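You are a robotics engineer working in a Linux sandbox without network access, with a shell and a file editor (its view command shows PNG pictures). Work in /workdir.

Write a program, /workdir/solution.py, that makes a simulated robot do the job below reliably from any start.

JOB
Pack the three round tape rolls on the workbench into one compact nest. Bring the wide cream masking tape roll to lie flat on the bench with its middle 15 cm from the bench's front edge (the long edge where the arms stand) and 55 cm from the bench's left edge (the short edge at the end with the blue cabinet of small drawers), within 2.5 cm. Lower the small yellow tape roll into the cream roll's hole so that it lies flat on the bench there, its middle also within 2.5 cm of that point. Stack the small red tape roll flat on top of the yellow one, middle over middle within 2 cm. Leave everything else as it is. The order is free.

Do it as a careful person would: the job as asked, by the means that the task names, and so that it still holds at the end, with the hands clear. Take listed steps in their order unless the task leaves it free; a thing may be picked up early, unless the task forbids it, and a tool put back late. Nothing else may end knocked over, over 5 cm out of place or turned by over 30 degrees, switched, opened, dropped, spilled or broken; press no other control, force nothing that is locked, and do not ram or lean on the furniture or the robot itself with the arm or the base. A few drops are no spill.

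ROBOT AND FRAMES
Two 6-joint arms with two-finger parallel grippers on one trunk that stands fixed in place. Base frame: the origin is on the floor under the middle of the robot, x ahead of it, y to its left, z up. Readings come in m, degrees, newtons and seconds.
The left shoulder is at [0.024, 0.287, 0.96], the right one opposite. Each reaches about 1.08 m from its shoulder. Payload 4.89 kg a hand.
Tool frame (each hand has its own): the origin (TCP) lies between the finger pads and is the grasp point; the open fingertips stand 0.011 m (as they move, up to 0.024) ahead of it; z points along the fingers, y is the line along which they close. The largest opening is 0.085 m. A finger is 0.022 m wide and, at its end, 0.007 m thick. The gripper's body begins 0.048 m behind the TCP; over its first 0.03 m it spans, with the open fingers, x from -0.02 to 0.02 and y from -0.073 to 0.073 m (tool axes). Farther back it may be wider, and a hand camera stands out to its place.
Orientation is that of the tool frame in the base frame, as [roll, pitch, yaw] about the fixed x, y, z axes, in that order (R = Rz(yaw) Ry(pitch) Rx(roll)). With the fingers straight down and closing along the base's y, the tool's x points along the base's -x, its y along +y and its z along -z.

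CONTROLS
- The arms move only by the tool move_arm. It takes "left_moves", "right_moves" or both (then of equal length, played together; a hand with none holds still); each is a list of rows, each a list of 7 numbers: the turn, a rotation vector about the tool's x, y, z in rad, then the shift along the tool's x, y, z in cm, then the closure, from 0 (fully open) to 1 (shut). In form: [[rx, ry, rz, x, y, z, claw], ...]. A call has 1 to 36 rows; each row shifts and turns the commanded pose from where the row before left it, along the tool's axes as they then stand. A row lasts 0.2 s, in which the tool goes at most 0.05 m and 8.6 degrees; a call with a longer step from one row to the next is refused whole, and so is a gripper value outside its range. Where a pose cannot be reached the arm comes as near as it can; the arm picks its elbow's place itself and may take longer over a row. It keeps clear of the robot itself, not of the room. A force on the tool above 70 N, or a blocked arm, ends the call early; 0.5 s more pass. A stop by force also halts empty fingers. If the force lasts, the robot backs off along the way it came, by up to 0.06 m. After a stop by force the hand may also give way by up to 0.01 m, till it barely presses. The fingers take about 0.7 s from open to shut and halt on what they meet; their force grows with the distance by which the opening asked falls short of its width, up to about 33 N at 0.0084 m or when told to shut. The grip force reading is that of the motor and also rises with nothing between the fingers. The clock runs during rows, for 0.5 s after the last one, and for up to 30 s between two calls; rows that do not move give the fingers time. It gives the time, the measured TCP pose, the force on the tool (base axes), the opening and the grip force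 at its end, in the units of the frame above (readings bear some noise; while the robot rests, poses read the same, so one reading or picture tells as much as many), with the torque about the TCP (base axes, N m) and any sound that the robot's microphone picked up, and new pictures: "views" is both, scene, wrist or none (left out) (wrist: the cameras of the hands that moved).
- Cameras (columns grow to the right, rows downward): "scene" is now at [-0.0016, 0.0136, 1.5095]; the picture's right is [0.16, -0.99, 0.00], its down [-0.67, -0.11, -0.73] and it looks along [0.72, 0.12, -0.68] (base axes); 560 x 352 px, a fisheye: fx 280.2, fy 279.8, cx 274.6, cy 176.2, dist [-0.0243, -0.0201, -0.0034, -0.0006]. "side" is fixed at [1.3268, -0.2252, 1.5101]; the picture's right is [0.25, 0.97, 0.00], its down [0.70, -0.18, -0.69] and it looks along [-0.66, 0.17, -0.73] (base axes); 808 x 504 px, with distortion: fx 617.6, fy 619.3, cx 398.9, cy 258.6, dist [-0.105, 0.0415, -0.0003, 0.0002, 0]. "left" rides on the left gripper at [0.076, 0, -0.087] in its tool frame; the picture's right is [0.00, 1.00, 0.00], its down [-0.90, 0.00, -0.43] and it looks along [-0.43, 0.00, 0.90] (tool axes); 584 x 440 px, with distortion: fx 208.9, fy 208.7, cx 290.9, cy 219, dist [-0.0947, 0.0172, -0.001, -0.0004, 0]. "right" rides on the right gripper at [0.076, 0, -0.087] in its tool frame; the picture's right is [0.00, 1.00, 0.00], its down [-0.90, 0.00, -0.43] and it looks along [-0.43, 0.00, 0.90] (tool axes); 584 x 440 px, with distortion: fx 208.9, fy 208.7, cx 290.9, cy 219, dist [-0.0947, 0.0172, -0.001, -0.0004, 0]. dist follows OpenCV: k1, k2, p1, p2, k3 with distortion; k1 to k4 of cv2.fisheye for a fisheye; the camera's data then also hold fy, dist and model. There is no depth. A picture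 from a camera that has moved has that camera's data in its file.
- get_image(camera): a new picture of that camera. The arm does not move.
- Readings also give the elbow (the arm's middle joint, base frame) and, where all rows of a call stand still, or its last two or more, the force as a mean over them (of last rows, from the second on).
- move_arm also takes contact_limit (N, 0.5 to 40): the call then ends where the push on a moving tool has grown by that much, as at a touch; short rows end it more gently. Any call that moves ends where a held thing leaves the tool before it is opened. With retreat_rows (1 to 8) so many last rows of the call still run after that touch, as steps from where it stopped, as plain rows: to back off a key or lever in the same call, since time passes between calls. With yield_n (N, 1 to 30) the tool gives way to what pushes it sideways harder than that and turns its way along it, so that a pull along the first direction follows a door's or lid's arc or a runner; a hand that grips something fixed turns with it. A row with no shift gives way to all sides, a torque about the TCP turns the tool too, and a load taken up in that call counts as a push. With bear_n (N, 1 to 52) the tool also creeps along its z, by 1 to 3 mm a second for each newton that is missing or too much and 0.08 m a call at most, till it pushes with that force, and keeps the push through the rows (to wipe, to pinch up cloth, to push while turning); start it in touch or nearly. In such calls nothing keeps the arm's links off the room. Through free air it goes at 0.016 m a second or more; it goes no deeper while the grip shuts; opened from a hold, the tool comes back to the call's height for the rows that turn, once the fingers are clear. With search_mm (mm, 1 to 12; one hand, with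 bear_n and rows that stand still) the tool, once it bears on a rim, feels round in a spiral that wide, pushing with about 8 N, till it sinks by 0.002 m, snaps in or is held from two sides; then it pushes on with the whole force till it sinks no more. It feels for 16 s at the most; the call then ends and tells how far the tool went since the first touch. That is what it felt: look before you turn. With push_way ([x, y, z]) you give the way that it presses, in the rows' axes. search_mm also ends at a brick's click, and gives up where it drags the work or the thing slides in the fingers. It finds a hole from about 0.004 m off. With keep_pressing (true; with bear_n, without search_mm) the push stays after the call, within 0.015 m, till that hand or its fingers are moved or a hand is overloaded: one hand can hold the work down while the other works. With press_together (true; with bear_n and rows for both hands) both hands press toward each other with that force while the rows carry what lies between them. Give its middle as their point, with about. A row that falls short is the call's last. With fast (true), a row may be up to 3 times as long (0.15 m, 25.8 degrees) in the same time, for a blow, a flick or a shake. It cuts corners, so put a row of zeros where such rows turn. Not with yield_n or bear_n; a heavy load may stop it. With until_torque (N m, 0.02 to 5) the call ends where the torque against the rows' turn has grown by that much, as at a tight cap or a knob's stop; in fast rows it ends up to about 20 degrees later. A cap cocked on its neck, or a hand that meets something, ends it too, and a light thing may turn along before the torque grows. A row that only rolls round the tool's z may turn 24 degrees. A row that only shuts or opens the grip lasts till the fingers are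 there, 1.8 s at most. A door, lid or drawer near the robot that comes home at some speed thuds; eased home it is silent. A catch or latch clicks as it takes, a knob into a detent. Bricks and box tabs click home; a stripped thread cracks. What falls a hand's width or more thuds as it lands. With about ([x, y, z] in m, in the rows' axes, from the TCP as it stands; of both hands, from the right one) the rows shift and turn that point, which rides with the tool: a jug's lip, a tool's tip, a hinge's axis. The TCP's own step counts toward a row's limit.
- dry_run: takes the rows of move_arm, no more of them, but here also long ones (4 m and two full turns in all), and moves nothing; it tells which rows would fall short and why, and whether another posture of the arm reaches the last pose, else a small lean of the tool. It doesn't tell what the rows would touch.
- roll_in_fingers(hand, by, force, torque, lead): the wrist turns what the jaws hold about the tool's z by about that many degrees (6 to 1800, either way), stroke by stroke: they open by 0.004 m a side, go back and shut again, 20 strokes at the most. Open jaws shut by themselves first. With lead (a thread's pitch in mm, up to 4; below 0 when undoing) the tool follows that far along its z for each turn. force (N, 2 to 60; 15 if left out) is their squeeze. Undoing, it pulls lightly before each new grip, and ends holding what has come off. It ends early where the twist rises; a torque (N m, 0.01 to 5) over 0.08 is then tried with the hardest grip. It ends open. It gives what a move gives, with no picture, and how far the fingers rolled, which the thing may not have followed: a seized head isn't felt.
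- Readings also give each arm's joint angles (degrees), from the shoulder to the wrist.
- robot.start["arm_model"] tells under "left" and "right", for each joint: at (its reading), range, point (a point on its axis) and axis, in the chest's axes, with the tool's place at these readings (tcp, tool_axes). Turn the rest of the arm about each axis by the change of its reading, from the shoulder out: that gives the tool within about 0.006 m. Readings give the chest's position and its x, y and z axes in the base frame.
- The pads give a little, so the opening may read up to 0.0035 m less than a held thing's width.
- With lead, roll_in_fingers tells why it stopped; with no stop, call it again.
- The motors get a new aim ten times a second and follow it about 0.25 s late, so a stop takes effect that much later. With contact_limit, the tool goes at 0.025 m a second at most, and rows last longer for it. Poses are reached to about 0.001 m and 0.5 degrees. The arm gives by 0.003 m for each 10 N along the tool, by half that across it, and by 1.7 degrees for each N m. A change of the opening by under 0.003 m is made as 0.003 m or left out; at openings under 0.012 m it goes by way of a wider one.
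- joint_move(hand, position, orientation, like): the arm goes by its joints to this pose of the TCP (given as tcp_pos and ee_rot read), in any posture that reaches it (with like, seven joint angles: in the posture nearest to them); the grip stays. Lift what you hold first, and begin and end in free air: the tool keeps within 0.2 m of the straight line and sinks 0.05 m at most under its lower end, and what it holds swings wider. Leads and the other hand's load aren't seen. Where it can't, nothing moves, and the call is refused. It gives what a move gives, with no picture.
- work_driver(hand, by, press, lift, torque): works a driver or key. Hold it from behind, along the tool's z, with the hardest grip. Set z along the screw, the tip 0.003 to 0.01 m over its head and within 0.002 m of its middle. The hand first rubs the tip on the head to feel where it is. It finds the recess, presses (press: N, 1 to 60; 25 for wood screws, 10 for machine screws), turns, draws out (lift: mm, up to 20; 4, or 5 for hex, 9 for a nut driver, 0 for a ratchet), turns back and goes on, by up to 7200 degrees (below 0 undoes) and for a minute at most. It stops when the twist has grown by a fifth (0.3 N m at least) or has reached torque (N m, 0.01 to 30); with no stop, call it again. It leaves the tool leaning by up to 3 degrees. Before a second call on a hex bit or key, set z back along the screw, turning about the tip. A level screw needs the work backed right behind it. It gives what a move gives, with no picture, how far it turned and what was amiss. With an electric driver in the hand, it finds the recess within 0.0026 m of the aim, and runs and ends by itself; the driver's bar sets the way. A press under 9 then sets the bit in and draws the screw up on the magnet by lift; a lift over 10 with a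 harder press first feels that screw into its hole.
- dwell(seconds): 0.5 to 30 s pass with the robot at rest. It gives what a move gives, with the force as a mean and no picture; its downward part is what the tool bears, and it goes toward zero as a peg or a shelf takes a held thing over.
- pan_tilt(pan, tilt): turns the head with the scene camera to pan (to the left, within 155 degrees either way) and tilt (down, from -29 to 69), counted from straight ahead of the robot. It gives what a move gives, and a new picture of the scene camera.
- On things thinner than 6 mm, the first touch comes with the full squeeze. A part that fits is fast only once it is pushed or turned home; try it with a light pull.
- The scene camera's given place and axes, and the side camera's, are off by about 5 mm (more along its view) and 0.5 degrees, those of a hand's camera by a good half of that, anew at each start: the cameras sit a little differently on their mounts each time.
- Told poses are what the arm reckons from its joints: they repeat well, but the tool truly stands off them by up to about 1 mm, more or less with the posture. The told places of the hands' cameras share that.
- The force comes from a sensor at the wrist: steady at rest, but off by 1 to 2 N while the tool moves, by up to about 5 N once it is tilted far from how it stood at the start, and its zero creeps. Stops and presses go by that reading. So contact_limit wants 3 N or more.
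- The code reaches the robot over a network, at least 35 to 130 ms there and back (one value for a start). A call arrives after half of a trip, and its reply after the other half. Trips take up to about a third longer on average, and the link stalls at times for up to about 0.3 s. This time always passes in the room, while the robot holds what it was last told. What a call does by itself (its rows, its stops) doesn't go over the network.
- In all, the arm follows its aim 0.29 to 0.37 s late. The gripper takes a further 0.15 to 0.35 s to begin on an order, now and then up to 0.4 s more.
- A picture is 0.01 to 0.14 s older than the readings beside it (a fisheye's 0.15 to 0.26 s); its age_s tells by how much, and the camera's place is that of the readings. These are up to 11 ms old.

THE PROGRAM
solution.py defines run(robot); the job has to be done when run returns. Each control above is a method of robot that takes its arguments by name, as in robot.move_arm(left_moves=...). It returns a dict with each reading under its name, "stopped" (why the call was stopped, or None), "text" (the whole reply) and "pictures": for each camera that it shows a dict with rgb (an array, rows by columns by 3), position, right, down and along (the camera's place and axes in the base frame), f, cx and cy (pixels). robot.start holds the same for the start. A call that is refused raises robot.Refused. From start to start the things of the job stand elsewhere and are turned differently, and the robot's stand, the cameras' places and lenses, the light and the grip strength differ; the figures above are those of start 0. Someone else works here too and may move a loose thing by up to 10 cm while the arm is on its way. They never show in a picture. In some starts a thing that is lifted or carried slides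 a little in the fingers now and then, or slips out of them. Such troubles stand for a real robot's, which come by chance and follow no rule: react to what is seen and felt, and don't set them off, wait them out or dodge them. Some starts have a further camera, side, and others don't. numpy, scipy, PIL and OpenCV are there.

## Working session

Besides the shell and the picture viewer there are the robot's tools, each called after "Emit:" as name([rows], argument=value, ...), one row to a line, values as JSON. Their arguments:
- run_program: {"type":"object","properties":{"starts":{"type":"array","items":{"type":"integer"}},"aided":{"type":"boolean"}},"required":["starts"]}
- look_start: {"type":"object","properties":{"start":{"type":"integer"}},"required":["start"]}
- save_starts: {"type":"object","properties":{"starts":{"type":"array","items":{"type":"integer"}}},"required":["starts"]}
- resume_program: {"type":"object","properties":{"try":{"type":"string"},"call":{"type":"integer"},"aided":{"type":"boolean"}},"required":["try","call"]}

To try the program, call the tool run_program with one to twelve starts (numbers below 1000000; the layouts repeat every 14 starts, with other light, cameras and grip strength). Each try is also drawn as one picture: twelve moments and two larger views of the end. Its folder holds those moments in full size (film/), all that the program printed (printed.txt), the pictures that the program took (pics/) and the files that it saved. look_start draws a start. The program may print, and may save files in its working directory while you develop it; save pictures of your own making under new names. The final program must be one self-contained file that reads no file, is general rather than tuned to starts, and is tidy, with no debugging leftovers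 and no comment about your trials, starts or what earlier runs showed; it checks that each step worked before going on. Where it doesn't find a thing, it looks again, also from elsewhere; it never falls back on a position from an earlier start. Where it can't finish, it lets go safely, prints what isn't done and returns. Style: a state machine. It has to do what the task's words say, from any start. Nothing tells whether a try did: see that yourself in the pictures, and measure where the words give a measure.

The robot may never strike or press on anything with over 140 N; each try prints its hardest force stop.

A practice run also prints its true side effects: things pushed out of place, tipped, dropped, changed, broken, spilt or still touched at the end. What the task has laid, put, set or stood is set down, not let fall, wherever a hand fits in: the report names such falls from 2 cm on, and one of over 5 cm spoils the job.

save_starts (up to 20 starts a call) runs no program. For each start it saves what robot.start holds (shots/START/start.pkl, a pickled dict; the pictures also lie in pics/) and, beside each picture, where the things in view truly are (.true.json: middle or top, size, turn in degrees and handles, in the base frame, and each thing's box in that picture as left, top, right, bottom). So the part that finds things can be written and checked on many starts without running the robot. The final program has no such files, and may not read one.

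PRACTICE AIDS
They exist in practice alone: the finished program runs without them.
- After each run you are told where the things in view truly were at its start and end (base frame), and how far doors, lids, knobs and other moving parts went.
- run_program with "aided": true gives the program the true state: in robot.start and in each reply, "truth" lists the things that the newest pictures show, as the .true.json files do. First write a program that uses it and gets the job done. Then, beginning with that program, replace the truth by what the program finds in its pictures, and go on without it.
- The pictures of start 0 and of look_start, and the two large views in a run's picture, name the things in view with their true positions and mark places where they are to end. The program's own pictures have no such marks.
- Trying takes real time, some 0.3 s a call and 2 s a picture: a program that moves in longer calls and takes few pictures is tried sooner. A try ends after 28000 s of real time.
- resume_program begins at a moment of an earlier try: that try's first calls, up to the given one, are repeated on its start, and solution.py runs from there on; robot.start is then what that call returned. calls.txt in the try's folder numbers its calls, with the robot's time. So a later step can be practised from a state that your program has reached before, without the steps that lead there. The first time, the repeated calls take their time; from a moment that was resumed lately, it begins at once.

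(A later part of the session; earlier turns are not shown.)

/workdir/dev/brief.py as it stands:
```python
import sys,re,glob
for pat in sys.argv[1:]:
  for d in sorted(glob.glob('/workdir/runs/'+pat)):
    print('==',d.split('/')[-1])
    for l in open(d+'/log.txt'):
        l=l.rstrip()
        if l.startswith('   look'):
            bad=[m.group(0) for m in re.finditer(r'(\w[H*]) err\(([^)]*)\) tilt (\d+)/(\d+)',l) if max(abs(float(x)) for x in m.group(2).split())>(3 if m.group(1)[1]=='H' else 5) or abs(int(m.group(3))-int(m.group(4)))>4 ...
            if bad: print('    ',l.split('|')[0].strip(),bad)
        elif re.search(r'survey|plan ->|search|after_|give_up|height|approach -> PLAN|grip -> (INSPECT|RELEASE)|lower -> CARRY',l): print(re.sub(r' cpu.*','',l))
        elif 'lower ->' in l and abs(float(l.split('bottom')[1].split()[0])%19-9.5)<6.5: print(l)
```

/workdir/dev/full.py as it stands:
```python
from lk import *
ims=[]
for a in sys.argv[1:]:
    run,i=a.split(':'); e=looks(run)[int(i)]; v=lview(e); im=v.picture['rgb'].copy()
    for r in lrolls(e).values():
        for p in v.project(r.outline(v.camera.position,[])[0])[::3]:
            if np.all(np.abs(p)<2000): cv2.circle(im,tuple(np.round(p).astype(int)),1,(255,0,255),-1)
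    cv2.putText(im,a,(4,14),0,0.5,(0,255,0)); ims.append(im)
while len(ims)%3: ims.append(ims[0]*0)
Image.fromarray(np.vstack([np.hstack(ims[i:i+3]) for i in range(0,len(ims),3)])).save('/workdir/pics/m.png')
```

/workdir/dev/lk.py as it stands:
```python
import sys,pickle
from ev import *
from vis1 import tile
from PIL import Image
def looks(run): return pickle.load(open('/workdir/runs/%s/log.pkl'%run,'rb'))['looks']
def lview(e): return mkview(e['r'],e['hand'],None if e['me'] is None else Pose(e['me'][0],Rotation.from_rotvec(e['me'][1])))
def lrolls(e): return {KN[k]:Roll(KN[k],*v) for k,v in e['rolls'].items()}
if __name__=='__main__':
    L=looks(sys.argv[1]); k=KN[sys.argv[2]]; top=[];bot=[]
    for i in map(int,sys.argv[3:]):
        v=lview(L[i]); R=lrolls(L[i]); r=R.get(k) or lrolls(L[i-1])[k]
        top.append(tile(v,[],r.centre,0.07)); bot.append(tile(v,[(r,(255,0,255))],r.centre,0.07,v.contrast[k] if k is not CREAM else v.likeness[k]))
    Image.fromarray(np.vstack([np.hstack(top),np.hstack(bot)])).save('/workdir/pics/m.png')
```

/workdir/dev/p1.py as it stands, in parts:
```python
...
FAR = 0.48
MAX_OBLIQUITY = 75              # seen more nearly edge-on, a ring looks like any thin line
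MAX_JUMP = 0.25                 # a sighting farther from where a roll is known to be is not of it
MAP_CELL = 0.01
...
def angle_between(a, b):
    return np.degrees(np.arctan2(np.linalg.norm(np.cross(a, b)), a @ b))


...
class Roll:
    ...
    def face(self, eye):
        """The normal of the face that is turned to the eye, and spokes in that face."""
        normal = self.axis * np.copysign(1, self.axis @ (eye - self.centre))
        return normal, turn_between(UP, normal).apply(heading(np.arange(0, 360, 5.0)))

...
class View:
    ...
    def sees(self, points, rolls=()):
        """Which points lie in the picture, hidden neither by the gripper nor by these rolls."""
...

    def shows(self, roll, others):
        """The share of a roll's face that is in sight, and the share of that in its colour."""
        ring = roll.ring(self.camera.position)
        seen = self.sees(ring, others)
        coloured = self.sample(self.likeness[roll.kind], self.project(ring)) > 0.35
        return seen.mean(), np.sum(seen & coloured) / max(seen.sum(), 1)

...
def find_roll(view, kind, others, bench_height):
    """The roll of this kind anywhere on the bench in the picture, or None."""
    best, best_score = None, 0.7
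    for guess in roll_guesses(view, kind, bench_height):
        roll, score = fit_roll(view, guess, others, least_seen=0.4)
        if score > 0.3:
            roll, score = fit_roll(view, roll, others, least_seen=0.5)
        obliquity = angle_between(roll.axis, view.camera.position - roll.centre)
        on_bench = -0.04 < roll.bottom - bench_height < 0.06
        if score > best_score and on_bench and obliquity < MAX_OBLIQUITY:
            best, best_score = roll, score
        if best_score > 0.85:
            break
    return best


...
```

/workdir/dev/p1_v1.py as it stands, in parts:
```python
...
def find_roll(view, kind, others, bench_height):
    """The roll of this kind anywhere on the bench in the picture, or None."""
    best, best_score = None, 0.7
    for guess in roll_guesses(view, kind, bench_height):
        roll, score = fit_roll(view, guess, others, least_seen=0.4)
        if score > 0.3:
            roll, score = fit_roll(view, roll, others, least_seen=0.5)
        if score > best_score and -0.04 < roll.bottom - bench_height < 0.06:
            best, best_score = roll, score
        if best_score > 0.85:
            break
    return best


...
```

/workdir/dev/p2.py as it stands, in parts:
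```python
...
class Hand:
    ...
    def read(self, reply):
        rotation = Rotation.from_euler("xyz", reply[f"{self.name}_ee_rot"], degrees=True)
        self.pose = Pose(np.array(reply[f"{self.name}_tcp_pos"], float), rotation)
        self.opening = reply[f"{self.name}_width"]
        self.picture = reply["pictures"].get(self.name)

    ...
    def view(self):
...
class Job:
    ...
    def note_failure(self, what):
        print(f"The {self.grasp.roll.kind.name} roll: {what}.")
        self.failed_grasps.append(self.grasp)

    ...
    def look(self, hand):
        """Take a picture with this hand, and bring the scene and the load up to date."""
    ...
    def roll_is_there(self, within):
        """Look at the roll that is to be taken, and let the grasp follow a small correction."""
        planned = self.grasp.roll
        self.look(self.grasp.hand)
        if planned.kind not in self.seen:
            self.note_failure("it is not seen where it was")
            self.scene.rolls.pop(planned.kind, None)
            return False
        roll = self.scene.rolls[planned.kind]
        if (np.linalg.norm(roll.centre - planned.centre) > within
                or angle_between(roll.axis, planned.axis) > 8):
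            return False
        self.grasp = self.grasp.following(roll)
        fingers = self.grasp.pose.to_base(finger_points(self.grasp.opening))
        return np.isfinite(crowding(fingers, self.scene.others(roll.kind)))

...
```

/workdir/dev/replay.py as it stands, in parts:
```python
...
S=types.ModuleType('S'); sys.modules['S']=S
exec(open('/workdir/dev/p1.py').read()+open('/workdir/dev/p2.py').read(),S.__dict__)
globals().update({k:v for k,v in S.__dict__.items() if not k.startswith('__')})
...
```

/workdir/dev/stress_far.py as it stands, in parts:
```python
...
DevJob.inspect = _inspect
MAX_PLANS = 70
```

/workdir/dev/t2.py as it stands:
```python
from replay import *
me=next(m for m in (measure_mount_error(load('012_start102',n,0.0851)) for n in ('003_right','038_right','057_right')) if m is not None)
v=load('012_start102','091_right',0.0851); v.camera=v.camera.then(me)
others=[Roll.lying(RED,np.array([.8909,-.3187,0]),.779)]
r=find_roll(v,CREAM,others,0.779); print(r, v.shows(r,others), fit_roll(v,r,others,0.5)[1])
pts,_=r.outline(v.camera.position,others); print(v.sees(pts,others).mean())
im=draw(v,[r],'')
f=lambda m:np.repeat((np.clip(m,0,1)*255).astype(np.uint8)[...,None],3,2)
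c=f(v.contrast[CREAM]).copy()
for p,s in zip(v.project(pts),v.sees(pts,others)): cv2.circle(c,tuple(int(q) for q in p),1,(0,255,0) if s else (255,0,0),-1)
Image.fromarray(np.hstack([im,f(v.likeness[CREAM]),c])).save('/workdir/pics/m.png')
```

Emit:
run_program(starts=[1,2], aided=true)

```text
start 1: the program ran to its end; ended at 1172 s after 802 calls; force stops 0; side effects: insulating tape was let fall 2 cm into its place; picture: runs/014_start1/film.png
truly, at the start (base frame, m): masking tape middle [0.864, 0.033, 0.792], turned 4.0 degrees; workbench front strip top [0.855, -0.05, 0.78], turned -90.0 degrees; insulating tape middle [0.86, -0.088, 0.789], turned 108.0 degrees; insulating tape middle [0.876, -0.229, 0.789], turned -126.0 degrees; solder wire dispenser middle [1.026, 0.394, 0.788], turned -87.0 degrees; tester key middle [1.045, 0.216, 0.807], slid to -0.0 (shut 0.0, open 0.002); parts tester middle [1.064, 0.24, 0.793], turned -90.0 degrees
truly, at the end (base frame, m): masking tape middle [0.88, 0.25, 0.792], turned 4.0 degrees; workbench front strip top [0.855, -0.05, 0.78], turned -90.0 degrees; insulating tape middle [0.942, 0.222, 0.805], turned 102.0 degrees; insulating tape middle [0.876, -0.229, 0.789], turned -126.0 degrees
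truly, parts that move: tester key slides from 0 (shut) to 2 (open) mm: -0 at the start, -0 to -0 on the way, -0 at the end; brown power board turns from -12 (shut) to 35 (open) degrees: -0 at the start, -0 to -0 on the way, -0 at the end; four-wire ribbon turns from -35 (shut) to 5 (open) degrees: 0 at the start, 0 to 0 on the way, 0 at the end; brown headphone board turns from -30 (shut) to 30 (open) degrees: 0 at the start, 0 to 0 on the way, 0 at the end; nippers handle turns from 0 (shut) to 21 (open) degrees: -0 at the start, -0 to -0 on the way, -0 at the end; screwdriver bit turns from 0 (shut) to 360 (open) degrees: -0 at the start, -0 to -0 on the way, -0 at the end; volume wheel turns from 0 (shut) to 240 (open) degrees: -0 at the start, -0 to -0 on the way, -0 at the end; tweezers leg turns from 0 (shut) to 4 (open) degrees: -0 at the start, -0 to -0 on the way, -0 at the end
l: it is not seen where it was.
The yellow roll: it is not seen where it was.
The yellow roll: it is not seen where it was.
The yellow roll: it is not seen where it was.
The yellow roll: it is not seen where it was.
The yellow roll: it is not seen where it was.
The yellow roll: it is not seen where it was.
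The yellow roll: it is not seen where it was.
The yellow roll: it is not seen where it was.
The yellow roll: it is not seen where it was.
The yellow roll: it is not seen where it was.
The yellow roll: it is not seen where it was.
The yellow roll: it is not seen where it was.
The yellow roll: it is not seen where it was.
The yellow roll: it is not seen where it was.
The yellow roll: it is not seen where it was.
The yellow roll: it is not seen where it was.
The yellow roll: it is not seen where it was.
The yellow roll: it is not seen where it was.
The yellow roll: it is not seen where it was.
The yellow roll: it is not seen where it was.
The yellow roll: it is not seen where it was.
The yellow roll: it is not seen where it was.
The yellow roll: it is not seen where it was.
The yellow roll: it is not seen where it was.
The yellow roll: it is not seen where it was.
The yellow roll: it is not seen where it was.
The yellow roll: it is not seen where it was.
The yellow roll: it is not seen where it was.
The yellow roll: it is not seen where it was.
The yellow roll: it is not seen where it was.
The yellow roll: it is not seen where it was.
The yellow roll: it is not seen where it was.
The yellow roll: it is not seen where it was.
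The yellow roll: it is not seen where it was.
The yellow roll: it is not seen where it was.
The yellow roll: it is not seen where it was.
The yellow roll: it is not seen where it was.
The yellow roll: it is not seen where it was.
The yellow roll: it is not seen where it was.
The yellow roll: it is not seen where it was.
The yellow roll: it is not seen where it was.
The yellow roll: it is not seen where it was.
The yellow roll: it is not seen where it was.
The yellow roll: it is not seen where it was.
The yellow roll: it is not seen where it was.
The yellow roll: it is not seen where it was.
The yellow roll: it is not seen where it was.
The yellow roll: it is not seen where it was.
The yellow roll: it is not seen where it was.
The yellow roll: it is not seen where it was.
The yellow roll: it is not seen where it was.
Not done: the yellow roll does not lie in the cream roll's hole.
Not done: the red roll is not stacked on the yellow one.

start 2: the program ran to its end; ended at 457 s after 288 calls; force stops 0; side effects: none; picture: runs/014_start2/film.png
truly, at the start (base frame, m): masking tape middle [0.806, 0.009, 0.792], turned 88.0 degrees; workbench front strip top [0.755, -0.1, 0.78], turned -90.0 degrees; insulating tape middle [0.825, -0.127, 0.789], turned -98.0 degrees; insulating tape middle [0.838, -0.317, 0.789], turned 107.0 degrees; tester spring contact middle [0.926, 0.215, 0.79], slid to -0.0 (shut 0.0, open 0.002); tester key middle [0.945, 0.166, 0.807], slid to -0.0 (shut 0.0, open 0.002); parts tester middle [0.964, 0.19, 0.793], turned -90.0 degrees; solder wire dispenser middle [0.926, 0.344, 0.788], turned -87.0 degrees; brown power board middle [0.941, -0.035, 0.792], turned to -0.0 degrees (shut -12.0, open 35.0); brown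 headphone board middle [0.97, 0.002, 0.786], turned to 0.0 degrees (shut -30.0, open 30.0); four-wire ribbon middle [0.958, -0.029, 0.788], turned to 0.0 degrees (shut -35.0, open 5.0); solder chamber middle [1.061, 0.289, 0.801], turned 90.0 degrees; soldering iron middle [0.969, -0.199, 0.797], turned -89.0 degrees; tweezers leg middle [0.913, 0.542, 0.783], turned to -0.0 degrees (shut 0.0, open 4.0); tweezers middle [0.918, 0.531, 0.783], turned -86.0 degrees
truly, at the end (base frame, m): masking tape middle [0.785, 0.203, 0.792], turned 89.0 degrees; workbench front strip top [0.755, -0.1, 0.78], turned -90.0 degrees; insulating tape middle [0.785, 0.195, 0.789], turned -91.0 degrees; insulating tape middle [0.784, 0.199, 0.808], turned 101.0 degrees; tester spring contact middle [0.926, 0.215, 0.79], slid to -0.0 (shut 0.0, open 0.002); tester key middle [0.945, 0.166, 0.807], slid to -0.0 (shut 0.0, open 0.002); solder wire dispenser middle [0.926, 0.344, 0.788], turned -87.0 degrees; parts tester middle [0.964, 0.19, 0.793], turned -90.0 degrees; brown headphone board middle [0.97, 0.002, 0.786], turned to 0.0 degrees (shut -30.0, open 30.0); brown power board middle [0.941, -0.035, 0.792], turned to -0.0 degrees (shut -12.0, open 35.0); solder chamber middle [1.061, 0.289, 0.801], turned 90.0 degrees; four-wire ribbon middle [0.958, -0.029, 0.788], turned to 0.0 degrees (shut -35.0, open 5.0); tweezers leg middle [0.913, 0.542, 0.783], turned to -0.0 degrees (shut 0.0, open 4.0); tweezers middle [0.918, 0.531, 0.783], turned -86.0 degrees
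truly, parts that move: tester spring contact slides from 0 (shut) to 2 (open) mm: -0 at the start, -0 to -0 on the way, -0 at the end; tester key slides from 0 (shut) to 2 (open) mm: -0 at the start, -0 to -0 on the way, -0 at the end; brown power board turns from -12 (shut) to 35 (open) degrees: -0 at the start, -0 to -0 on the way, -0 at the end; brown headphone board turns from -30 (shut) to 30 (open) degrees: 0 at the start, 0 to 0 on the way, 0 at the end; four-wire ribbon turns from -35 (shut) to 5 (open) degrees: 0 at the start, 0 to 0 on the way, 0 at the end; tweezers leg turns from 0 (shut) to 4 (open) degrees: -0 at the start, -0 to -0 on the way, -0 at the end; volume wheel turns from 0 (shut) to 240 (open) degrees: -0 at the start, -0 to -0 on the way, -0 at the end; screwdriver bit turns from 0 (shut) to 360 (open) degrees: -0 at the start, -0 to -0 on the way, 0 at the end
Done: the three rolls are nested at the goal.
```

```bash
cd /workdir && python3 dev/brief.py '014_*' | cut -c1-150
```

```text
== 014_start1
13.8 survey -> PLAN goal [0.8802331  0.25027562 0.        ] height 0.7786
13.8 plan -> APPROACH left cream NEST at (862.4 34.5 791.1) ang [-56.  -0.  -0.] w 20 open 43
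after_inspect cream look 8 est off 0 base 0 tilt 0 true [(0, 0), (0, 0)]
45.4 plan -> APPROACH right yellow aside at (858.0 -87.7 789.5) ang [23. -0. -0.] w 62 open 85
after_inspect yellow look 14 est off 253 base 0 tilt 0 true [(0, 0), (0, 0)]
78.2 plan -> APPROACH left yellow NEST at (798.5 9.7 789.9) ang [-29.  -0.  -0.] w 17 open 35
after_DROP yellow off 68 dir -23
after_inspect yellow look 20 est off 71 base 12 tilt 35 true [(16, 35), (0, 0)]
112.7 plan -> APPROACH left yellow aside at (944.5 221.8 802.1) ang [-26.  15.   2.] w 62 open 85
121.9 grip -> INSPECT 
after_inspect yellow look 24 est off 72 base 12 tilt 35 true [(16, 35), (0, 0)]
127.0 plan -> APPROACH left yellow aside at (944.8 221.5 801.9) ang [ -7.  17. -15.] w 62 open 85
138.2 grip -> INSPECT 
after_inspect yellow look 28 est off 71 base 12 tilt 35 true [(16, 35), (0, 0)]
143.5 plan -> APPROACH left yellow aside at (944.4 221.7 802.5) ang [-26.  15.   2.] w 62 open 85
152.9 grip -> INSPECT 
after_inspect yellow look 32 est off 72 base 12 tilt 35 true [(16, 35), (0, 0)]
158.1 plan -> APPROACH left yellow aside at (944.6 221.3 802.2) ang [-46.  19.  20.] w 62 open 85
168.0 grip -> INSPECT 
after_inspect yellow look 36 est off 72 base 12 tilt 35 true [(16, 35), (0, 0)]
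174.1 plan -> APPROACH left yellow aside at (944.6 221.4 802.1) ang [  3.  21. -24.] w 62 open 85
183.9 grip -> INSPECT 
after_inspect yellow look 40 est off 71 base 12 tilt 35 true [(16, 35), (0, 0)]
189.7 plan -> APPROACH left yellow aside at (944.6 221.8 802.2) ang [-26.  15.   2.] w 62 open 85
199.1 grip -> INSPECT 
after_inspect yellow look 44 est off 71 base 12 tilt 35 true [(16, 35), (0, 0)]
204.2 plan -> APPROACH left yellow aside at (944.5 221.8 802.5) ang [-26.  15.   2.] w 17 open 35
214.2 grip -> INSPECT 
after_inspect yellow look 48 est off 71 base 12 tilt 35 true [(16, 35), (0, 0)]
220.2 plan -> APPROACH left yellow aside at (944.5 222.0 802.3) ang [-26.  15.   2.] w 17 open 35
230.2 grip -> INSPECT 
after_inspect yellow look 52 est off 72 base 12 tilt 35 true [(16, 35), (0, 0)]
236.2 plan -> APPROACH left yellow aside at (944.7 221.3 802.2) ang [ -6.  17. -15.] w 17 open 35
246.6 grip -> INSPECT 
after_inspect yellow look 56 est off 71 base 13 tilt 35 true [(16, 35), (0, 0)]
252.7 plan -> APPROACH left yellow aside at (944.2 222.0 802.8) ang [ -7.  17. -15.] w 17 open 35
263.0 grip -> INSPECT 
after_inspect yellow look 60 est off 71 base 12 tilt 35 true [(16, 35), (0, 0)]
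268.8 plan -> APPROACH left yellow aside at (944.4 221.4 802.4) ang [-46.  19.  20.] w 62 open 85
278.8 grip -> INSPECT 
after_inspect yellow look 64 est off 72 base 12 tilt 35 true [(16, 35), (0, 0)]
284.6 plan -> APPROACH left yellow aside at (944.7 221.3 802.1) ang [ -7.  17. -15.] w 62 open 85
294.1 grip -> INSPECT 
after_inspect yellow look 68 est off 71 base 12 tilt 35 true [(16, 35), (0, 0)]
299.5 plan -> APPROACH left yellow aside at (945.0 221.7 802.0) ang [-26.  15.   2.] w 62 open 85
308.7 grip -> INSPECT 
after_inspect yellow look 72 est off 72 base 12 tilt 35 true [(16, 35), (0, 0)]
313.9 plan -> APPROACH left yellow aside at (944.6 221.7 802.1) ang [-26.  15.   2.] w 17 open 35
323.9 grip -> INSPECT 
after_inspect yellow look 76 est off 71 base 12 tilt 35 true [(16, 35), (0, 0)]
329.8 plan -> APPROACH left yellow aside at (944.4 222.0 802.2) ang [-26.  15.   2.] w 17 open 35
340.0 grip -> INSPECT 
after_inspect yellow look 80 est off 72 base 12 tilt 35 true [(16, 35), (0, 0)]
346.1 plan -> APPROACH left yellow aside at (944.6 221.4 802.1) ang [ -7.  17. -15.] w 17 open 35
356.3 grip -> INSPECT 
after_inspect yellow look 84 est off 72 base 12 tilt 35 true [(16, 35), (0, 0)]
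362.6 plan -> APPROACH left yellow aside at (944.6 221.4 802.2) ang [ -7.  17. -15.] w 17 open 35
372.7 grip -> INSPECT 
after_inspect yellow look 88 est off 71 base 12 tilt 35 true [(16, 35), (0, 0)]
379.2 plan -> APPROACH left yellow aside at (944.4 222.0 802.5) ang [-46.  19.  20.] w 62 open 85
389.0 grip -> INSPECT 
after_inspect yellow look 92 est off 72 base 12 tilt 35 true [(16, 35), (0, 0)]
394.8 plan -> APPROACH left yellow aside at (944.7 221.4 801.9) ang [ -7.  17. -15.] w 62 open 85
404.2 grip -> INSPECT 
after_inspect yellow look 96 est off 71 base 12 tilt 35 true [(16, 35), (0, 0)]
409.5 plan -> APPROACH left yellow aside at (944.4 221.7 802.6) ang [-26.  15.   2.] w 62 open 85
418.7 grip -> INSPECT 
after_inspect yellow look 100 est off 72 base 12 tilt 35 true [(16, 35), (0, 0)]
424.1 plan -> APPROACH left yellow aside at (944.9 221.4 801.8) ang [-26.  15.   2.] w 17 open 35
434.1 grip -> INSPECT 
after_inspect yellow look 104 est off 71 base 12 tilt 35 true [(16, 35), (0, 0)]
440.2 plan -> APPROACH left yellow aside at (944.2 222.3 802.7) ang [-26.  15.   2.] w 17 open 35
450.0 grip -> INSPECT 
after_inspect yellow look 108 est off 72 base 12 tilt 35 true [(16, 35), (0, 0)]
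456.3 plan -> APPROACH left yellow aside at (944.4 221.2 802.1) ang [ -7.  17. -15.] w 17 open 35
468.3 grip -> INSPECT 
after_inspect yellow look 112 est off 71 base 13 tilt 35 true [(16, 35), (0, 0)]
474.5 plan -> APPROACH left yellow aside at (944.2 221.9 802.8) ang [ -7.  17. -15.] w 17 open 35
484.7 grip -> INSPECT 
after_inspect yellow look 116 est off 72 base 12 tilt 35 true [(16, 35), (0, 0)]
490.6 plan -> APPROACH left yellow aside at (944.9 221.2 801.9) ang [-46.  19.  20.] w 62 open 85
500.4 grip -> INSPECT 
after_inspect yellow look 120 est off 72 base 12 tilt 35 true [(16, 35), (0, 0)]
506.6 plan -> APPROACH left yellow aside at (944.8 221.4 802.0) ang [ -7.  17. -15.] w 62 open 85
515.9 grip -> INSPECT 
after_inspect yellow look 124 est off 72 base 12 tilt 35 true [(16, 35), (0, 0)]
521.2 plan -> APPROACH left yellow aside at (944.7 221.7 801.8) ang [-26.  15.   2.] w 62 open 85
530.4 grip -> INSPECT 
after_inspect yellow look 128 est off 72 base 12 tilt 35 true [(16, 35), (0, 0)]
535.5 plan -> APPROACH left yellow aside at (944.7 221.7 802.0) ang [-26.  15.   2.] w 17 open 35
545.3 grip -> INSPECT 
after_inspect yellow look 132 est off 71 base 12 tilt 35 true [(16, 35), (0, 0)]
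551.4 plan -> APPROACH left yellow aside at (944.3 222.0 802.4) ang [-26.  15.   2.] w 17 open 35
561.5 grip -> INSPECT 
after_inspect yellow look 136 est off 72 base 11 tilt 35 true [(16, 35), (0, 0)]
567.6 plan -> APPROACH left yellow aside at (944.8 221.3 801.6) ang [ -7.  17. -15.] w 17 open 35
577.8 grip -> INSPECT 
after_inspect yellow look 140 est off 71 base 13 tilt 35 true [(16, 35), (0, 0)]
583.9 plan -> APPROACH left yellow aside at (944.3 222.1 802.7) ang [ -7.  17. -15.] w 17 open 35
594.4 grip -> INSPECT 
after_inspect yellow look 144 est off 71 base 12 tilt 35 true [(16, 35), (0, 0)]
600.5 plan -> APPROACH left yellow aside at (944.1 221.6 802.4) ang [-46.  19.  20.] w 62 open 85
610.3 grip -> INSPECT 
after_inspect yellow look 148 est off 71 base 12 tilt 35 true [(16, 35), (0, 0)]
616.2 plan -> APPROACH left yellow aside at (944.6 221.5 801.9) ang [ -7.  17. -15.] w 62 open 85
625.6 grip -> INSPECT 
after_inspect yellow look 152 est off 71 base 12 tilt 35 true [(16, 35), (0, 0)]
631.0 plan -> APPROACH left yellow aside at (944.6 221.4 802.0) ang [-26.  15.   2.] w 62 open 85
640.3 grip -> INSPECT 
after_inspect yellow look 156 est off 72 base 12 tilt 35 true [(16, 35), (0, 0)]
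645.4 plan -> APPROACH left yellow aside at (944.7 221.5 802.1) ang [-26.  15.   2.] w 17 open 35
655.4 grip -> INSPECT 
after_inspect yellow look 160 est off 71 base 13 tilt 35 true [(16, 35), (0, 0)]
661.2 plan -> APPROACH left yellow aside at (944.0 221.9 802.8) ang [-26.  15.   2.] w 17 open 35
671.4 grip -> INSPECT 
after_inspect yellow look 164 est off 72 base 11 tilt 35 true [(16, 35), (0, 0)]
677.6 plan -> APPROACH left yellow aside at (944.6 221.0 801.6) ang [ -7.  17. -15.] w 17 open 35
687.8 grip -> INSPECT 
after_inspect yellow look 168 est off 71 base 12 tilt 35 true [(16, 35), (0, 0)]
695.5 plan -> APPROACH left yellow aside at (944.3 222.0 802.4) ang [ -7.  17. -16.] w 17 open 35
705.7 grip -> INSPECT 
after_inspect yellow look 172 est off 71 base 12 tilt 35 true [(16, 35), (0, 0)]
711.8 plan -> APPROACH left yellow aside at (944.4 221.3 802.4) ang [-46.  19.  20.] w 62 open 85
721.6 grip -> INSPECT 
after_inspect yellow look 176 est off 71 base 12 tilt 35 true [(16, 35), (0, 0)]
727.6 plan -> APPROACH left yellow aside at (944.3 221.5 802.2) ang [  3.  20. -24.] w 62 open 85
737.5 grip -> INSPECT 
after_inspect yellow look 180 est off 71 base 12 tilt 35 true [(16, 35), (0, 0)]
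743.2 plan -> APPROACH left yellow aside at (944.5 221.9 802.2) ang [-26.  15.   2.] w 62 open 85
752.6 grip -> INSPECT 
after_inspect yellow look 184 est off 71 base 12 tilt 35 true [(16, 35), (0, 0)]
757.7 plan -> APPROACH left yellow aside at (944.4 221.7 802.3) ang [-26.  15.   2.] w 17 open 35
767.6 grip -> INSPECT 
after_inspect yellow look 188 est off 71 base 13 tilt 35 true [(16, 35), (0, 0)]
773.5 plan -> APPROACH left yellow aside at (944.3 221.7 802.7) ang [-26.  15.   2.] w 17 open 35
783.3 grip -> INSPECT 
after_inspect yellow look 192 est off 71 base 12 tilt 35 true [(16, 35), (0, 0)]
789.3 plan -> APPROACH left yellow aside at (944.5 221.2 802.2) ang [ -7.  17. -15.] w 17 open 35
799.5 grip -> INSPECT 
after_inspect yellow look 196 est off 71 base 12 tilt 35 true [(16, 35), (0, 0)]
805.7 plan -> APPROACH left yellow aside at (944.3 222.0 802.5) ang [ -7.  17. -16.] w 17 open 35
815.9 grip -> INSPECT 
after_inspect yellow look 200 est off 71 base 13 tilt 35 true [(16, 35), (0, 0)]
821.9 plan -> APPROACH left yellow aside at (943.9 221.5 802.7) ang [-46.  19.  20.] w 62 open 85
831.7 grip -> INSPECT 
after_inspect yellow look 204 est off 71 base 12 tilt 35 true [(16, 35), (0, 0)]
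837.6 plan -> APPROACH left yellow aside at (944.3 221.5 802.1) ang [  3.  21. -24.] w 62 open 85
847.7 grip -> INSPECT 
after_inspect yellow look 208 est off 72 base 12 tilt 35 true [(16, 35), (0, 0)]
853.4 plan -> APPROACH left yellow aside at (945.0 221.7 801.7) ang [-26.  15.   2.] w 62 open 85
862.6 grip -> INSPECT 
after_inspect yellow look 212 est off 71 base 12 tilt 35 true [(16, 35), (0, 0)]
867.9 plan -> APPROACH left yellow aside at (944.5 221.6 802.2) ang [-26.  15.   2.] w 17 open 35
877.9 grip -> INSPECT 
after_inspect yellow look 216 est off 71 base 12 tilt 35 true [(16, 35), (0, 0)]
884.0 plan -> APPROACH left yellow aside at (944.3 221.8 802.5) ang [-26.  15.   2.] w 17 open 35
894.5 grip -> INSPECT 
after_inspect yellow look 220 est off 72 base 12 tilt 35 true [(16, 35), (0, 0)]
900.5 plan -> APPROACH left yellow aside at (944.5 221.1 802.2) ang [ -7.  17. -15.] w 17 open 35
910.7 grip -> INSPECT 
after_inspect yellow look 224 est off 71 base 12 tilt 35 true [(16, 35), (0, 0)]
916.8 plan -> APPROACH left yellow aside at (944.1 222.1 802.6) ang [ -7.  17. -16.] w 17 open 35
927.0 grip -> INSPECT 
after_inspect yellow look 228 est off 72 base 12 tilt 35 true [(16, 35), (0, 0)]
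933.1 plan -> APPROACH left yellow aside at (944.7 221.3 801.8) ang [-46.  19.  19.] w 62 open 85
943.2 grip -> INSPECT 
after_inspect yellow look 232 est off 71 base 12 tilt 35 true [(16, 35), (0, 0)]
949.1 plan -> APPROACH left yellow aside at (944.5 221.5 802.5) ang [  3.  20. -24.] w 62 open 85
958.7 grip -> INSPECT 
after_inspect yellow look 236 est off 71 base 12 tilt 35 true [(16, 35), (0, 0)]
964.5 plan -> APPROACH left yellow aside at (944.6 221.6 802.1) ang [-26.  15.   2.] w 62 open 85
973.7 grip -> INSPECT 
after_inspect yellow look 240 est off 71 base 12 tilt 35 true [(16, 35), (0, 0)]
978.8 plan -> APPROACH left yellow aside at (944.4 221.5 802.5) ang [-26.  15.   2.] w 17 open 35
989.0 grip -> INSPECT 
after_inspect yellow look 244 est off 71 base 13 tilt 35 true [(16, 35), (0, 0)]
995.3 plan -> APPROACH left yellow aside at (944.0 222.0 802.7) ang [-27.  15.   2.] w 17 open 35
1005.3 grip -> INSPECT 
after_inspect yellow look 248 est off 71 base 12 tilt 35 true [(16, 35), (0, 0)]
1011.2 plan -> APPROACH left yellow aside at (944.1 221.2 802.5) ang [ -7.  17. -15.] w 17 open 35
1021.2 grip -> INSPECT 
after_inspect yellow look 252 est off 71 base 13 tilt 35 true [(16, 35), (0, 0)]
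1027.1 plan -> APPROACH left yellow aside at (944.1 222.0 802.7) ang [ -7.  17. -16.] w 17 open 35
1037.1 grip -> INSPECT 
after_inspect yellow look 256 est off 71 base 12 tilt 35 true [(16, 35), (0, 0)]
1043.2 plan -> APPROACH left yellow aside at (944.4 221.1 802.4) ang [-46.  19.  20.] w 62 open 85
1053.2 grip -> INSPECT 
after_inspect yellow look 260 est off 71 base 12 tilt 35 true [(16, 35), (0, 0)]
1059.1 plan -> APPROACH left yellow aside at (944.4 221.4 802.0) ang [  3.  20. -24.] w 62 open 85
1068.7 grip -> INSPECT 
after_inspect yellow look 264 est off 71 base 12 tilt 35 true [(16, 35), (0, 0)]
1074.4 plan -> APPROACH left yellow aside at (944.3 221.8 802.3) ang [-27.  15.   2.] w 62 open 85
1083.9 grip -> INSPECT 
after_inspect yellow look 268 est off 72 base 12 tilt 35 true [(16, 35), (0, 0)]
1089.0 plan -> APPROACH left yellow aside at (944.7 221.5 801.7) ang [-26.  15.   2.] w 17 open 35
1098.8 grip -> INSPECT 
after_inspect yellow look 272 est off 70 base 13 tilt 36 true [(16, 36), (0, 0)]
1104.7 plan -> APPROACH left yellow aside at (943.5 222.1 802.7) ang [-27.  14.   2.] w 17 open 35
1114.5 grip -> INSPECT 
after_inspect yellow look 276 est off 71 base 12 tilt 35 true [(16, 36), (0, 0)]
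1120.7 plan -> APPROACH left yellow aside at (943.5 221.2 802.5) ang [ -7.  17. -16.] w 17 open 35
1131.0 grip -> INSPECT 
after_inspect yellow look 280 est off 70 base 13 tilt 36 true [(16, 36), (0, 0)]
1136.9 plan -> APPROACH left yellow aside at (943.5 221.9 802.7) ang [ -7.  17. -16.] w 17 open 35
1147.1 grip -> INSPECT 
after_inspect yellow look 284 est off 70 base 13 tilt 36 true [(16, 36), (0, 0)]
1153.2 plan -> APPROACH left yellow aside at (943.2 221.3 802.9) ang [-46.  18.  20.] w 62 open 85
1163.2 grip -> INSPECT 
after_inspect yellow look 288 est off 71 base 12 tilt 35 true [(16, 36), (0, 0)]
1169.0 plan -> GIVE_UP 
1172.0 give_up -> DONE 
height 0.7806368047191308
== 014_start2
12.9 survey -> PLAN goal [0.78369938 0.19969549 0.        ] height 0.7801
12.9 plan -> APPROACH left cream NEST at (809.2 9.4 792.6) ang [-59.  -0.  -0.] w 20 open 43
after_inspect cream look 8 est off 0 base 0 tilt 0 true [(0, 0), (0, 0)]
44.4 plan -> APPROACH right yellow aside at (828.0 -127.5 789.5) ang [21. -0. -0.] w 62 open 85
after_inspect yellow look 14 est off 205 base 0 tilt 0 true [(0, 0), (0, 0)]
76.2 plan -> APPROACH left yellow NEST at (740.0 0.1 789.9) ang [-32.  -0.  -0.] w 17 open 35
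after_DROP yellow off 69 dir -16
after_inspect yellow look 20 est off 82 base 11 tilt 27 true [(13, 27), (0, 0)]
108.5 plan -> APPROACH left yellow aside at (864.7 180.7 801.1) ang [-17.  -2.  -0.] w 62 open 85
after_inspect yellow look 26 est off 166 base 0 tilt 0 true [(0, 0), (0, 0)]
136.7 plan -> APPROACH left yellow NEST at (740.3 359.7 789.8) ang [-5. -0. -0.] w 17 open 35
after_DROP yellow off 64 dir 3
after_inspect yellow look 32 est off 71 base 14 tilt 34 true [(16, 34), (0, 0)]
163.1 plan -> APPROACH left yellow aside at (855.2 204.4 803.6) ang [ 0. -9.  3.] w 62 open 85
after_inspect yellow look 38 est off 166 base 0 tilt 0 true [(0, 0), (0, 0)]
191.4 plan -> APPROACH left yellow NEST at (740.5 359.2 789.8) ang [-5. -0. -0.] w 17 open 35
after_inspect yellow look 44 est off 8 base 0 tilt 0 true [(0, 0), (0, 0)]
221.3 plan -> APPROACH right red aside at (837.9 -317.5 789.9) ang [-22.  -0.  -0.] w 62 open 85
after_inspect red look 50 est off 210 base 0 tilt 0 true [(0, 0), (0, 0)]
255.3 plan -> APPROACH left red NEST at (741.9 -1.3 789.8) ang [-32.  -0.  -0.] w 62 open 85
after_DROP red off 62 dir -38
after_inspect red look 56 est off 69 base 15 tilt 35 true [(0, 0), (17, 36)]
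287.9 plan -> APPROACH left red aside at (839.8 160.9 804.5) ang [-35.   3.  -3.] w 62 open 85
after_inspect red look 63 est off 160 base 0 tilt 0 true [(0, 0), (0, 0)]
319.6 plan -> APPROACH left red NEST at (721.6 350.0 789.8) ang [-6. -0. -0.] w 62 open 85
after_DROP red off 67 dir -10
after_inspect red look 69 est off 74 base 14 tilt 31 true [(0, 0), (15, 32)]
345.2 plan -> APPROACH left red aside at (857.6 187.1 803.4) ang [-16.  -6.  -1.] w 62 open 85
after_inspect red look 75 est off 166 base 0 tilt 0 true [(0, 0), (0, 0)]
373.5 plan -> APPROACH left red NEST at (731.4 360.4 789.8) ang [-5. -0. -0.] w 62 open 85
after_DROP red off 70 dir -53
after_inspect red look 81 est off 79 base 13 tilt 28 true [(0, 0), (14, 28)]
399.1 plan -> APPROACH left red aside at (831.8 139.9 802.8) ang [-50.  -3.   2.] w 62 open 85
after_inspect red look 87 est off 161 base 0 tilt 0 true [(0, 0), (0, 0)]
428.9 plan -> APPROACH left red NEST at (719.4 349.9 789.8) ang [-6. -0. -0.] w 62 open 85
after_inspect red look 93 est off 4 base 20 tilt 2 true [(0, 0), (19, 0)]
454.6 plan -> WITHDRAW 
height 0.7803236754218824
```

```bash
cd /workdir/dev && sed -n '/after_DROP/,+12p' ../runs/014_start1/log.txt | cut -c1-150 | head -14; python3 full.py 014_start1:21 014_start1:22 014_start1:23
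```

```text
after_DROP yellow off 68 dir -23
   look 20 l (902.7 231.8 900.1) w85.3 | r | y* err(1.5 -0.2 -2.9) tilt 35/35 | c* err(-1.0 0.3 0.9) tilt 0/0
112.7 inspect -> PLAN  cpu 0.1
after_inspect yellow look 20 est off 71 base 12 tilt 35 true [(16, 35), (0, 0)]
112.7 plan -> APPROACH left yellow aside at (944.5 221.8 802.1) ang [-26.  15.   2.] w 62 open 85 cpu 0.1
   look 21 l (981.6 207.0 884.2) w85.3 | r | y* err(0.1 -0.0 -0.2) tilt 35/35 | c* err(-1.0 0.3 0.9) tilt 0/0
   look 22 l (959.3 215.3 853.7) w85.3 | r | y* err(0.7 -0.2 -0.7) tilt 35/35 | c* err(-1.0 0.3 0.9) tilt 0/0
118.4 approach -> GRIP  cpu 0.1
   look 23 l (941.3 224.3 825.2) w85.3 | r | y | c* err(-0.1 0.2 1.1) tilt 0/0
121.9 grip -> INSPECT  cpu 0.4
   look 24 l (901.6 232.2 901.2) w85.3 | r | c* err(-1.0 -0.0 1.1) tilt 0/0 | y* err(1.8 -0.5 -3.1) tilt 35/35
127.0 inspect -> PLAN  cpu 0.1
after_inspect yellow look 24 est off 72 base 12 tilt 35 true [(16, 35), (0, 0)]
```

View /workdir/pics/m.png

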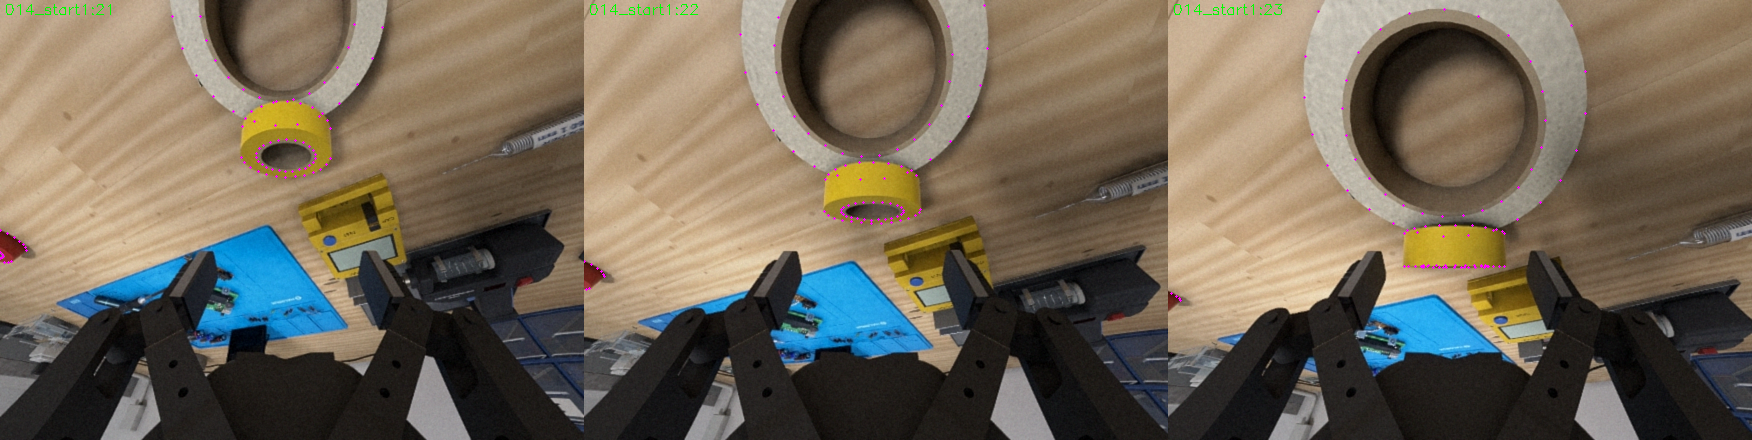

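```bash
cd /workdir && python3 - <<'EOF'
def edit(f,pairs):
    p=open(f).read()
    for a,b in pairs:
        assert p.count(a)==1,(a,p.count(a))
        p=p.replace(a,b)
    open(f,'w').write(p)
edit('dev/p1.py',[
('''MAX_OBLIQUITY = 75              # seen more nearly edge-on, a ring looks like any thin line
''','''MAX_OBLIQUITY = 75
'''),
('''    def shows(self, roll, others):
''','''    def edge_on(self, roll):
        """Whether the roll's face is seen so obliquely that it looks like any thin line."""
        eye = self.camera.position
        return angle_between(roll.face(eye)[0], eye - roll.centre) > MAX_OBLIQUITY

    def shows(self, roll, others):
'''),
('''        ring = roll.ring(self.camera.position)
        seen = self.sees(ring, others)
''','''        if self.edge_on(roll):
            return 0.0, 0.0
        ring = roll.ring(self.camera.position)
        seen = self.sees(ring, others)
'''),
('''        obliquity = angle_between(roll.axis, view.camera.position - roll.centre)
        on_bench = -0.04 < roll.bottom - bench_height < 0.06
        if score > best_score and on_bench and obliquity < MAX_OBLIQUITY:
''','''        if score > best_score and -0.04 < roll.bottom - bench_height < 0.06:
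'''),
])
edit('dev/p2.py',[
('''        self.look(self.grasp.hand)
        if planned.kind not in self.seen:
            self.note_failure("it is not seen where it was")
            self.scene.rolls.pop(planned.kind, None)
            return False
        roll = self.scene.rolls[planned.kind]
''','''        view = self.look(self.grasp.hand)
        roll = self.scene.rolls.get(planned.kind)
        if roll is None or (roll.kind not in self.seen and not view.edge_on(roll)):
            self.note_failure("it is not seen where it was")
            self.scene.rolls.pop(planned.kind, None)
            return False
'''),
])
EOF
sed -i 's/^MAX_PLANS = 70/MAX_PLANS = 26/' dev/stress_far.py dev/stress_drop.py
cd dev && python3 t2.py 2>&1 | tail -1; cd ..; sed -n 44,52p dev/p1.py;  cat dev/p1.py dev/p2.py dev/log_wrap.py dev/stress_far.py > solution.py
```

```text
AttributeError: 'NoneType' object has no attribute 'face'

# Vision: up to these distances a camera measures a roll finely, or finds it at all.
NEAR = 0.24
FAR = 0.48
MAX_OBLIQUITY = 75
MAX_JUMP = 0.25                 # a sighting farther from where a roll is known to be is not of it
MAP_CELL = 0.01

# Where the hands go to look for the bench's corner and for the rolls, and where they wait.
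```

Emit:
run_program(starts=[1,0], aided=true)

```text
start 1: the program ran to its end; ended at 435 s after 283 calls; force stops 0; side effects: insulating tape was let fall 3 cm into its place; picture: runs/015_start1/film.png
truly, at the start (base frame, m): masking tape middle [0.864, 0.033, 0.792], turned 4.0 degrees; workbench front strip top [0.855, -0.05, 0.78], turned -90.0 degrees; insulating tape middle [0.86, -0.088, 0.789], turned 108.0 degrees; insulating tape middle [0.876, -0.229, 0.789], turned -126.0 degrees; solder wire dispenser middle [1.026, 0.394, 0.788], turned -87.0 degrees; tester key middle [1.045, 0.216, 0.807], slid to -0.0 (shut 0.0, open 0.002); parts tester middle [1.064, 0.24, 0.793], turned -90.0 degrees
truly, at the end (base frame, m): masking tape middle [0.88, 0.249, 0.792], turned 3.0 degrees; workbench front strip top [0.855, -0.05, 0.78], turned -90.0 degrees; insulating tape middle [0.88, 0.244, 0.789], turned 90.0 degrees; insulating tape middle [0.879, 0.246, 0.808], turned -142.0 degrees; tester key middle [1.045, 0.216, 0.807], slid to -0.0 (shut 0.0, open 0.002); solder wire dispenser middle [1.026, 0.394, 0.788], turned -87.0 degrees; parts tester middle [1.064, 0.24, 0.793], turned -90.0 degrees; brown power board middle [1.041, 0.015, 0.792], turned to -0.0 degrees (shut -12.0, open 35.0); brown headphone board middle [1.07, 0.052, 0.786], turned to 0.0 degrees (shut -30.0, open 30.0); four-wire ribbon middle [1.058, 0.021, 0.788], turned to 0.0 degrees (shut -35.0, open 5.0); solder chamber middle [1.161, 0.339, 0.801], turned 90.0 degrees
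truly, parts that move: tester key slides from 0 (shut) to 2 (open) mm: -0 at the start, -0 to -0 on the way, -0 at the end; brown power board turns from -12 (shut) to 35 (open) degrees: -0 at the start, -0 to -0 on the way, -0 at the end; four-wire ribbon turns from -35 (shut) to 5 (open) degrees: 0 at the start, 0 to 0 on the way, 0 at the end; brown headphone board turns from -30 (shut) to 30 (open) degrees: 0 at the start, 0 to 0 on the way, 0 at the end; nippers handle turns from 0 (shut) to 21 (open) degrees: -0 at the start, -0 to -0 on the way, -0 at the end; screwdriver bit turns from 0 (shut) to 360 (open) degrees: -0 at the start, -0 to -0 on the way, -0 at the end; volume wheel turns from 0 (shut) to 240 (open) degrees: -0 at the start, -0 to -0 on the way, -0 at the end; tweezers leg turns from 0 (shut) to 4 (open) degrees: -0 at the start, -0 to -0 on the way, -0 at the end
The cream roll: it slipped out of the fingers.
The yellow roll: it slipped out of the fingers.
The yellow roll: it slipped out of the fingers.
The red roll: it slipped out of the fingers.
Done: the three rolls are nested at the goal.

start 0: the program ran to its end; ended at 488 s after 320 calls; force stops 0; side effects: tape was dropped, not set down; insulating tape was let fall 5 cm into its place; picture: runs/015_start0/film.png
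truly, at the start (base frame, m): masking tape middle [0.882, -0.026, 0.792], turned 61.0 degrees; workbench front strip top [0.855, -0.1, 0.78], turned -90.0 degrees; insulating tape middle [0.876, -0.17, 0.789], turned 173.0 degrees; insulating tape middle [0.862, -0.303, 0.789], turned -136.0 degrees
truly, at the end (base frame, m): masking tape middle [0.881, 0.204, 0.792], turned 66.0 degrees; workbench front strip top [0.855, -0.1, 0.78], turned -90.0 degrees; insulating tape middle [0.886, 0.204, 0.789], turned -151.0 degrees; insulating tape middle [0.883, 0.204, 0.808], turned -143.0 degrees; tester spring contact middle [1.026, 0.215, 0.79], slid to -0.0 (shut 0.0, open 0.002); tester key middle [1.045, 0.166, 0.807], slid to -0.0 (shut 0.0, open 0.002); solder wire dispenser middle [1.026, 0.344, 0.788], turned -87.0 degrees; parts tester middle [1.064, 0.19, 0.793], turned -90.0 degrees; old 100 F capacitor c10 middle [1.044, -0.003, 0.786], turned -71.0 degrees; old 100 F capacitor c11 middle [1.047, -0.01, 0.786], turned -71.0 degrees; brown power board middle [1.041, -0.035, 0.792], turned to -0.0 degrees (shut -12.0, open 35.0); brown headphone board middle [1.07, 0.002, 0.786], turned to 0.0 degrees (shut -30.0, open 30.0); four-wire ribbon middle [1.058, -0.029, 0.788], turned to 0.0 degrees (shut -35.0, open 5.0); solder chamber middle [1.161, 0.289, 0.801], turned 90.0 degrees; tweezers leg middle [1.013, 0.542, 0.783], turned to -0.0 degrees (shut 0.0, open 4.0); tweezers middle [1.018, 0.531, 0.783], turned -86.0 degrees
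truly, parts that move: brown power board turns from -12 (shut) to 35 (open) degrees: -0 at the start, -0 to -0 on the way, -0 at the end; four-wire ribbon turns from -35 (shut) to 5 (open) degrees: 0 at the start, 0 to 0 on the way, 0 at the end; brown headphone board turns from -30 (shut) to 30 (open) degrees: 0 at the start, 0 to 0 on the way, 0 at the end; nippers handle turns from 0 (shut) to 21 (open) degrees: -0 at the start, -0 to -0 on the way, -0 at the end; volume wheel turns from 0 (shut) to 240 (open) degrees: -0 at the start, -0 to -0 on the way, -0 at the end; tweezers leg turns from 0 (shut) to 4 (open) degrees: -0 at the start, -0 to -0 on the way, -0 at the end; vice jaw slides from 0 (shut) to 8 (open) mm: -0 at the start, -0 to -0 on the way, -0 at the end; tester spring contact slides from 0 (shut) to 2 (open) mm: -0 at the start, -0 to -0 on the way, -0 at the end
The cream roll: it is not seen where it was.
The yellow roll: it slipped out of the fingers.
The yellow roll: it slipped out of the fingers.
The yellow roll: it is not seen where it was.
The yellow roll: it slipped out of the fingers.
The yellow roll: it slipped out of the fingers.
The red roll: it slipped out of the fingers.
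Done: the three rolls are nested at the goal.
```

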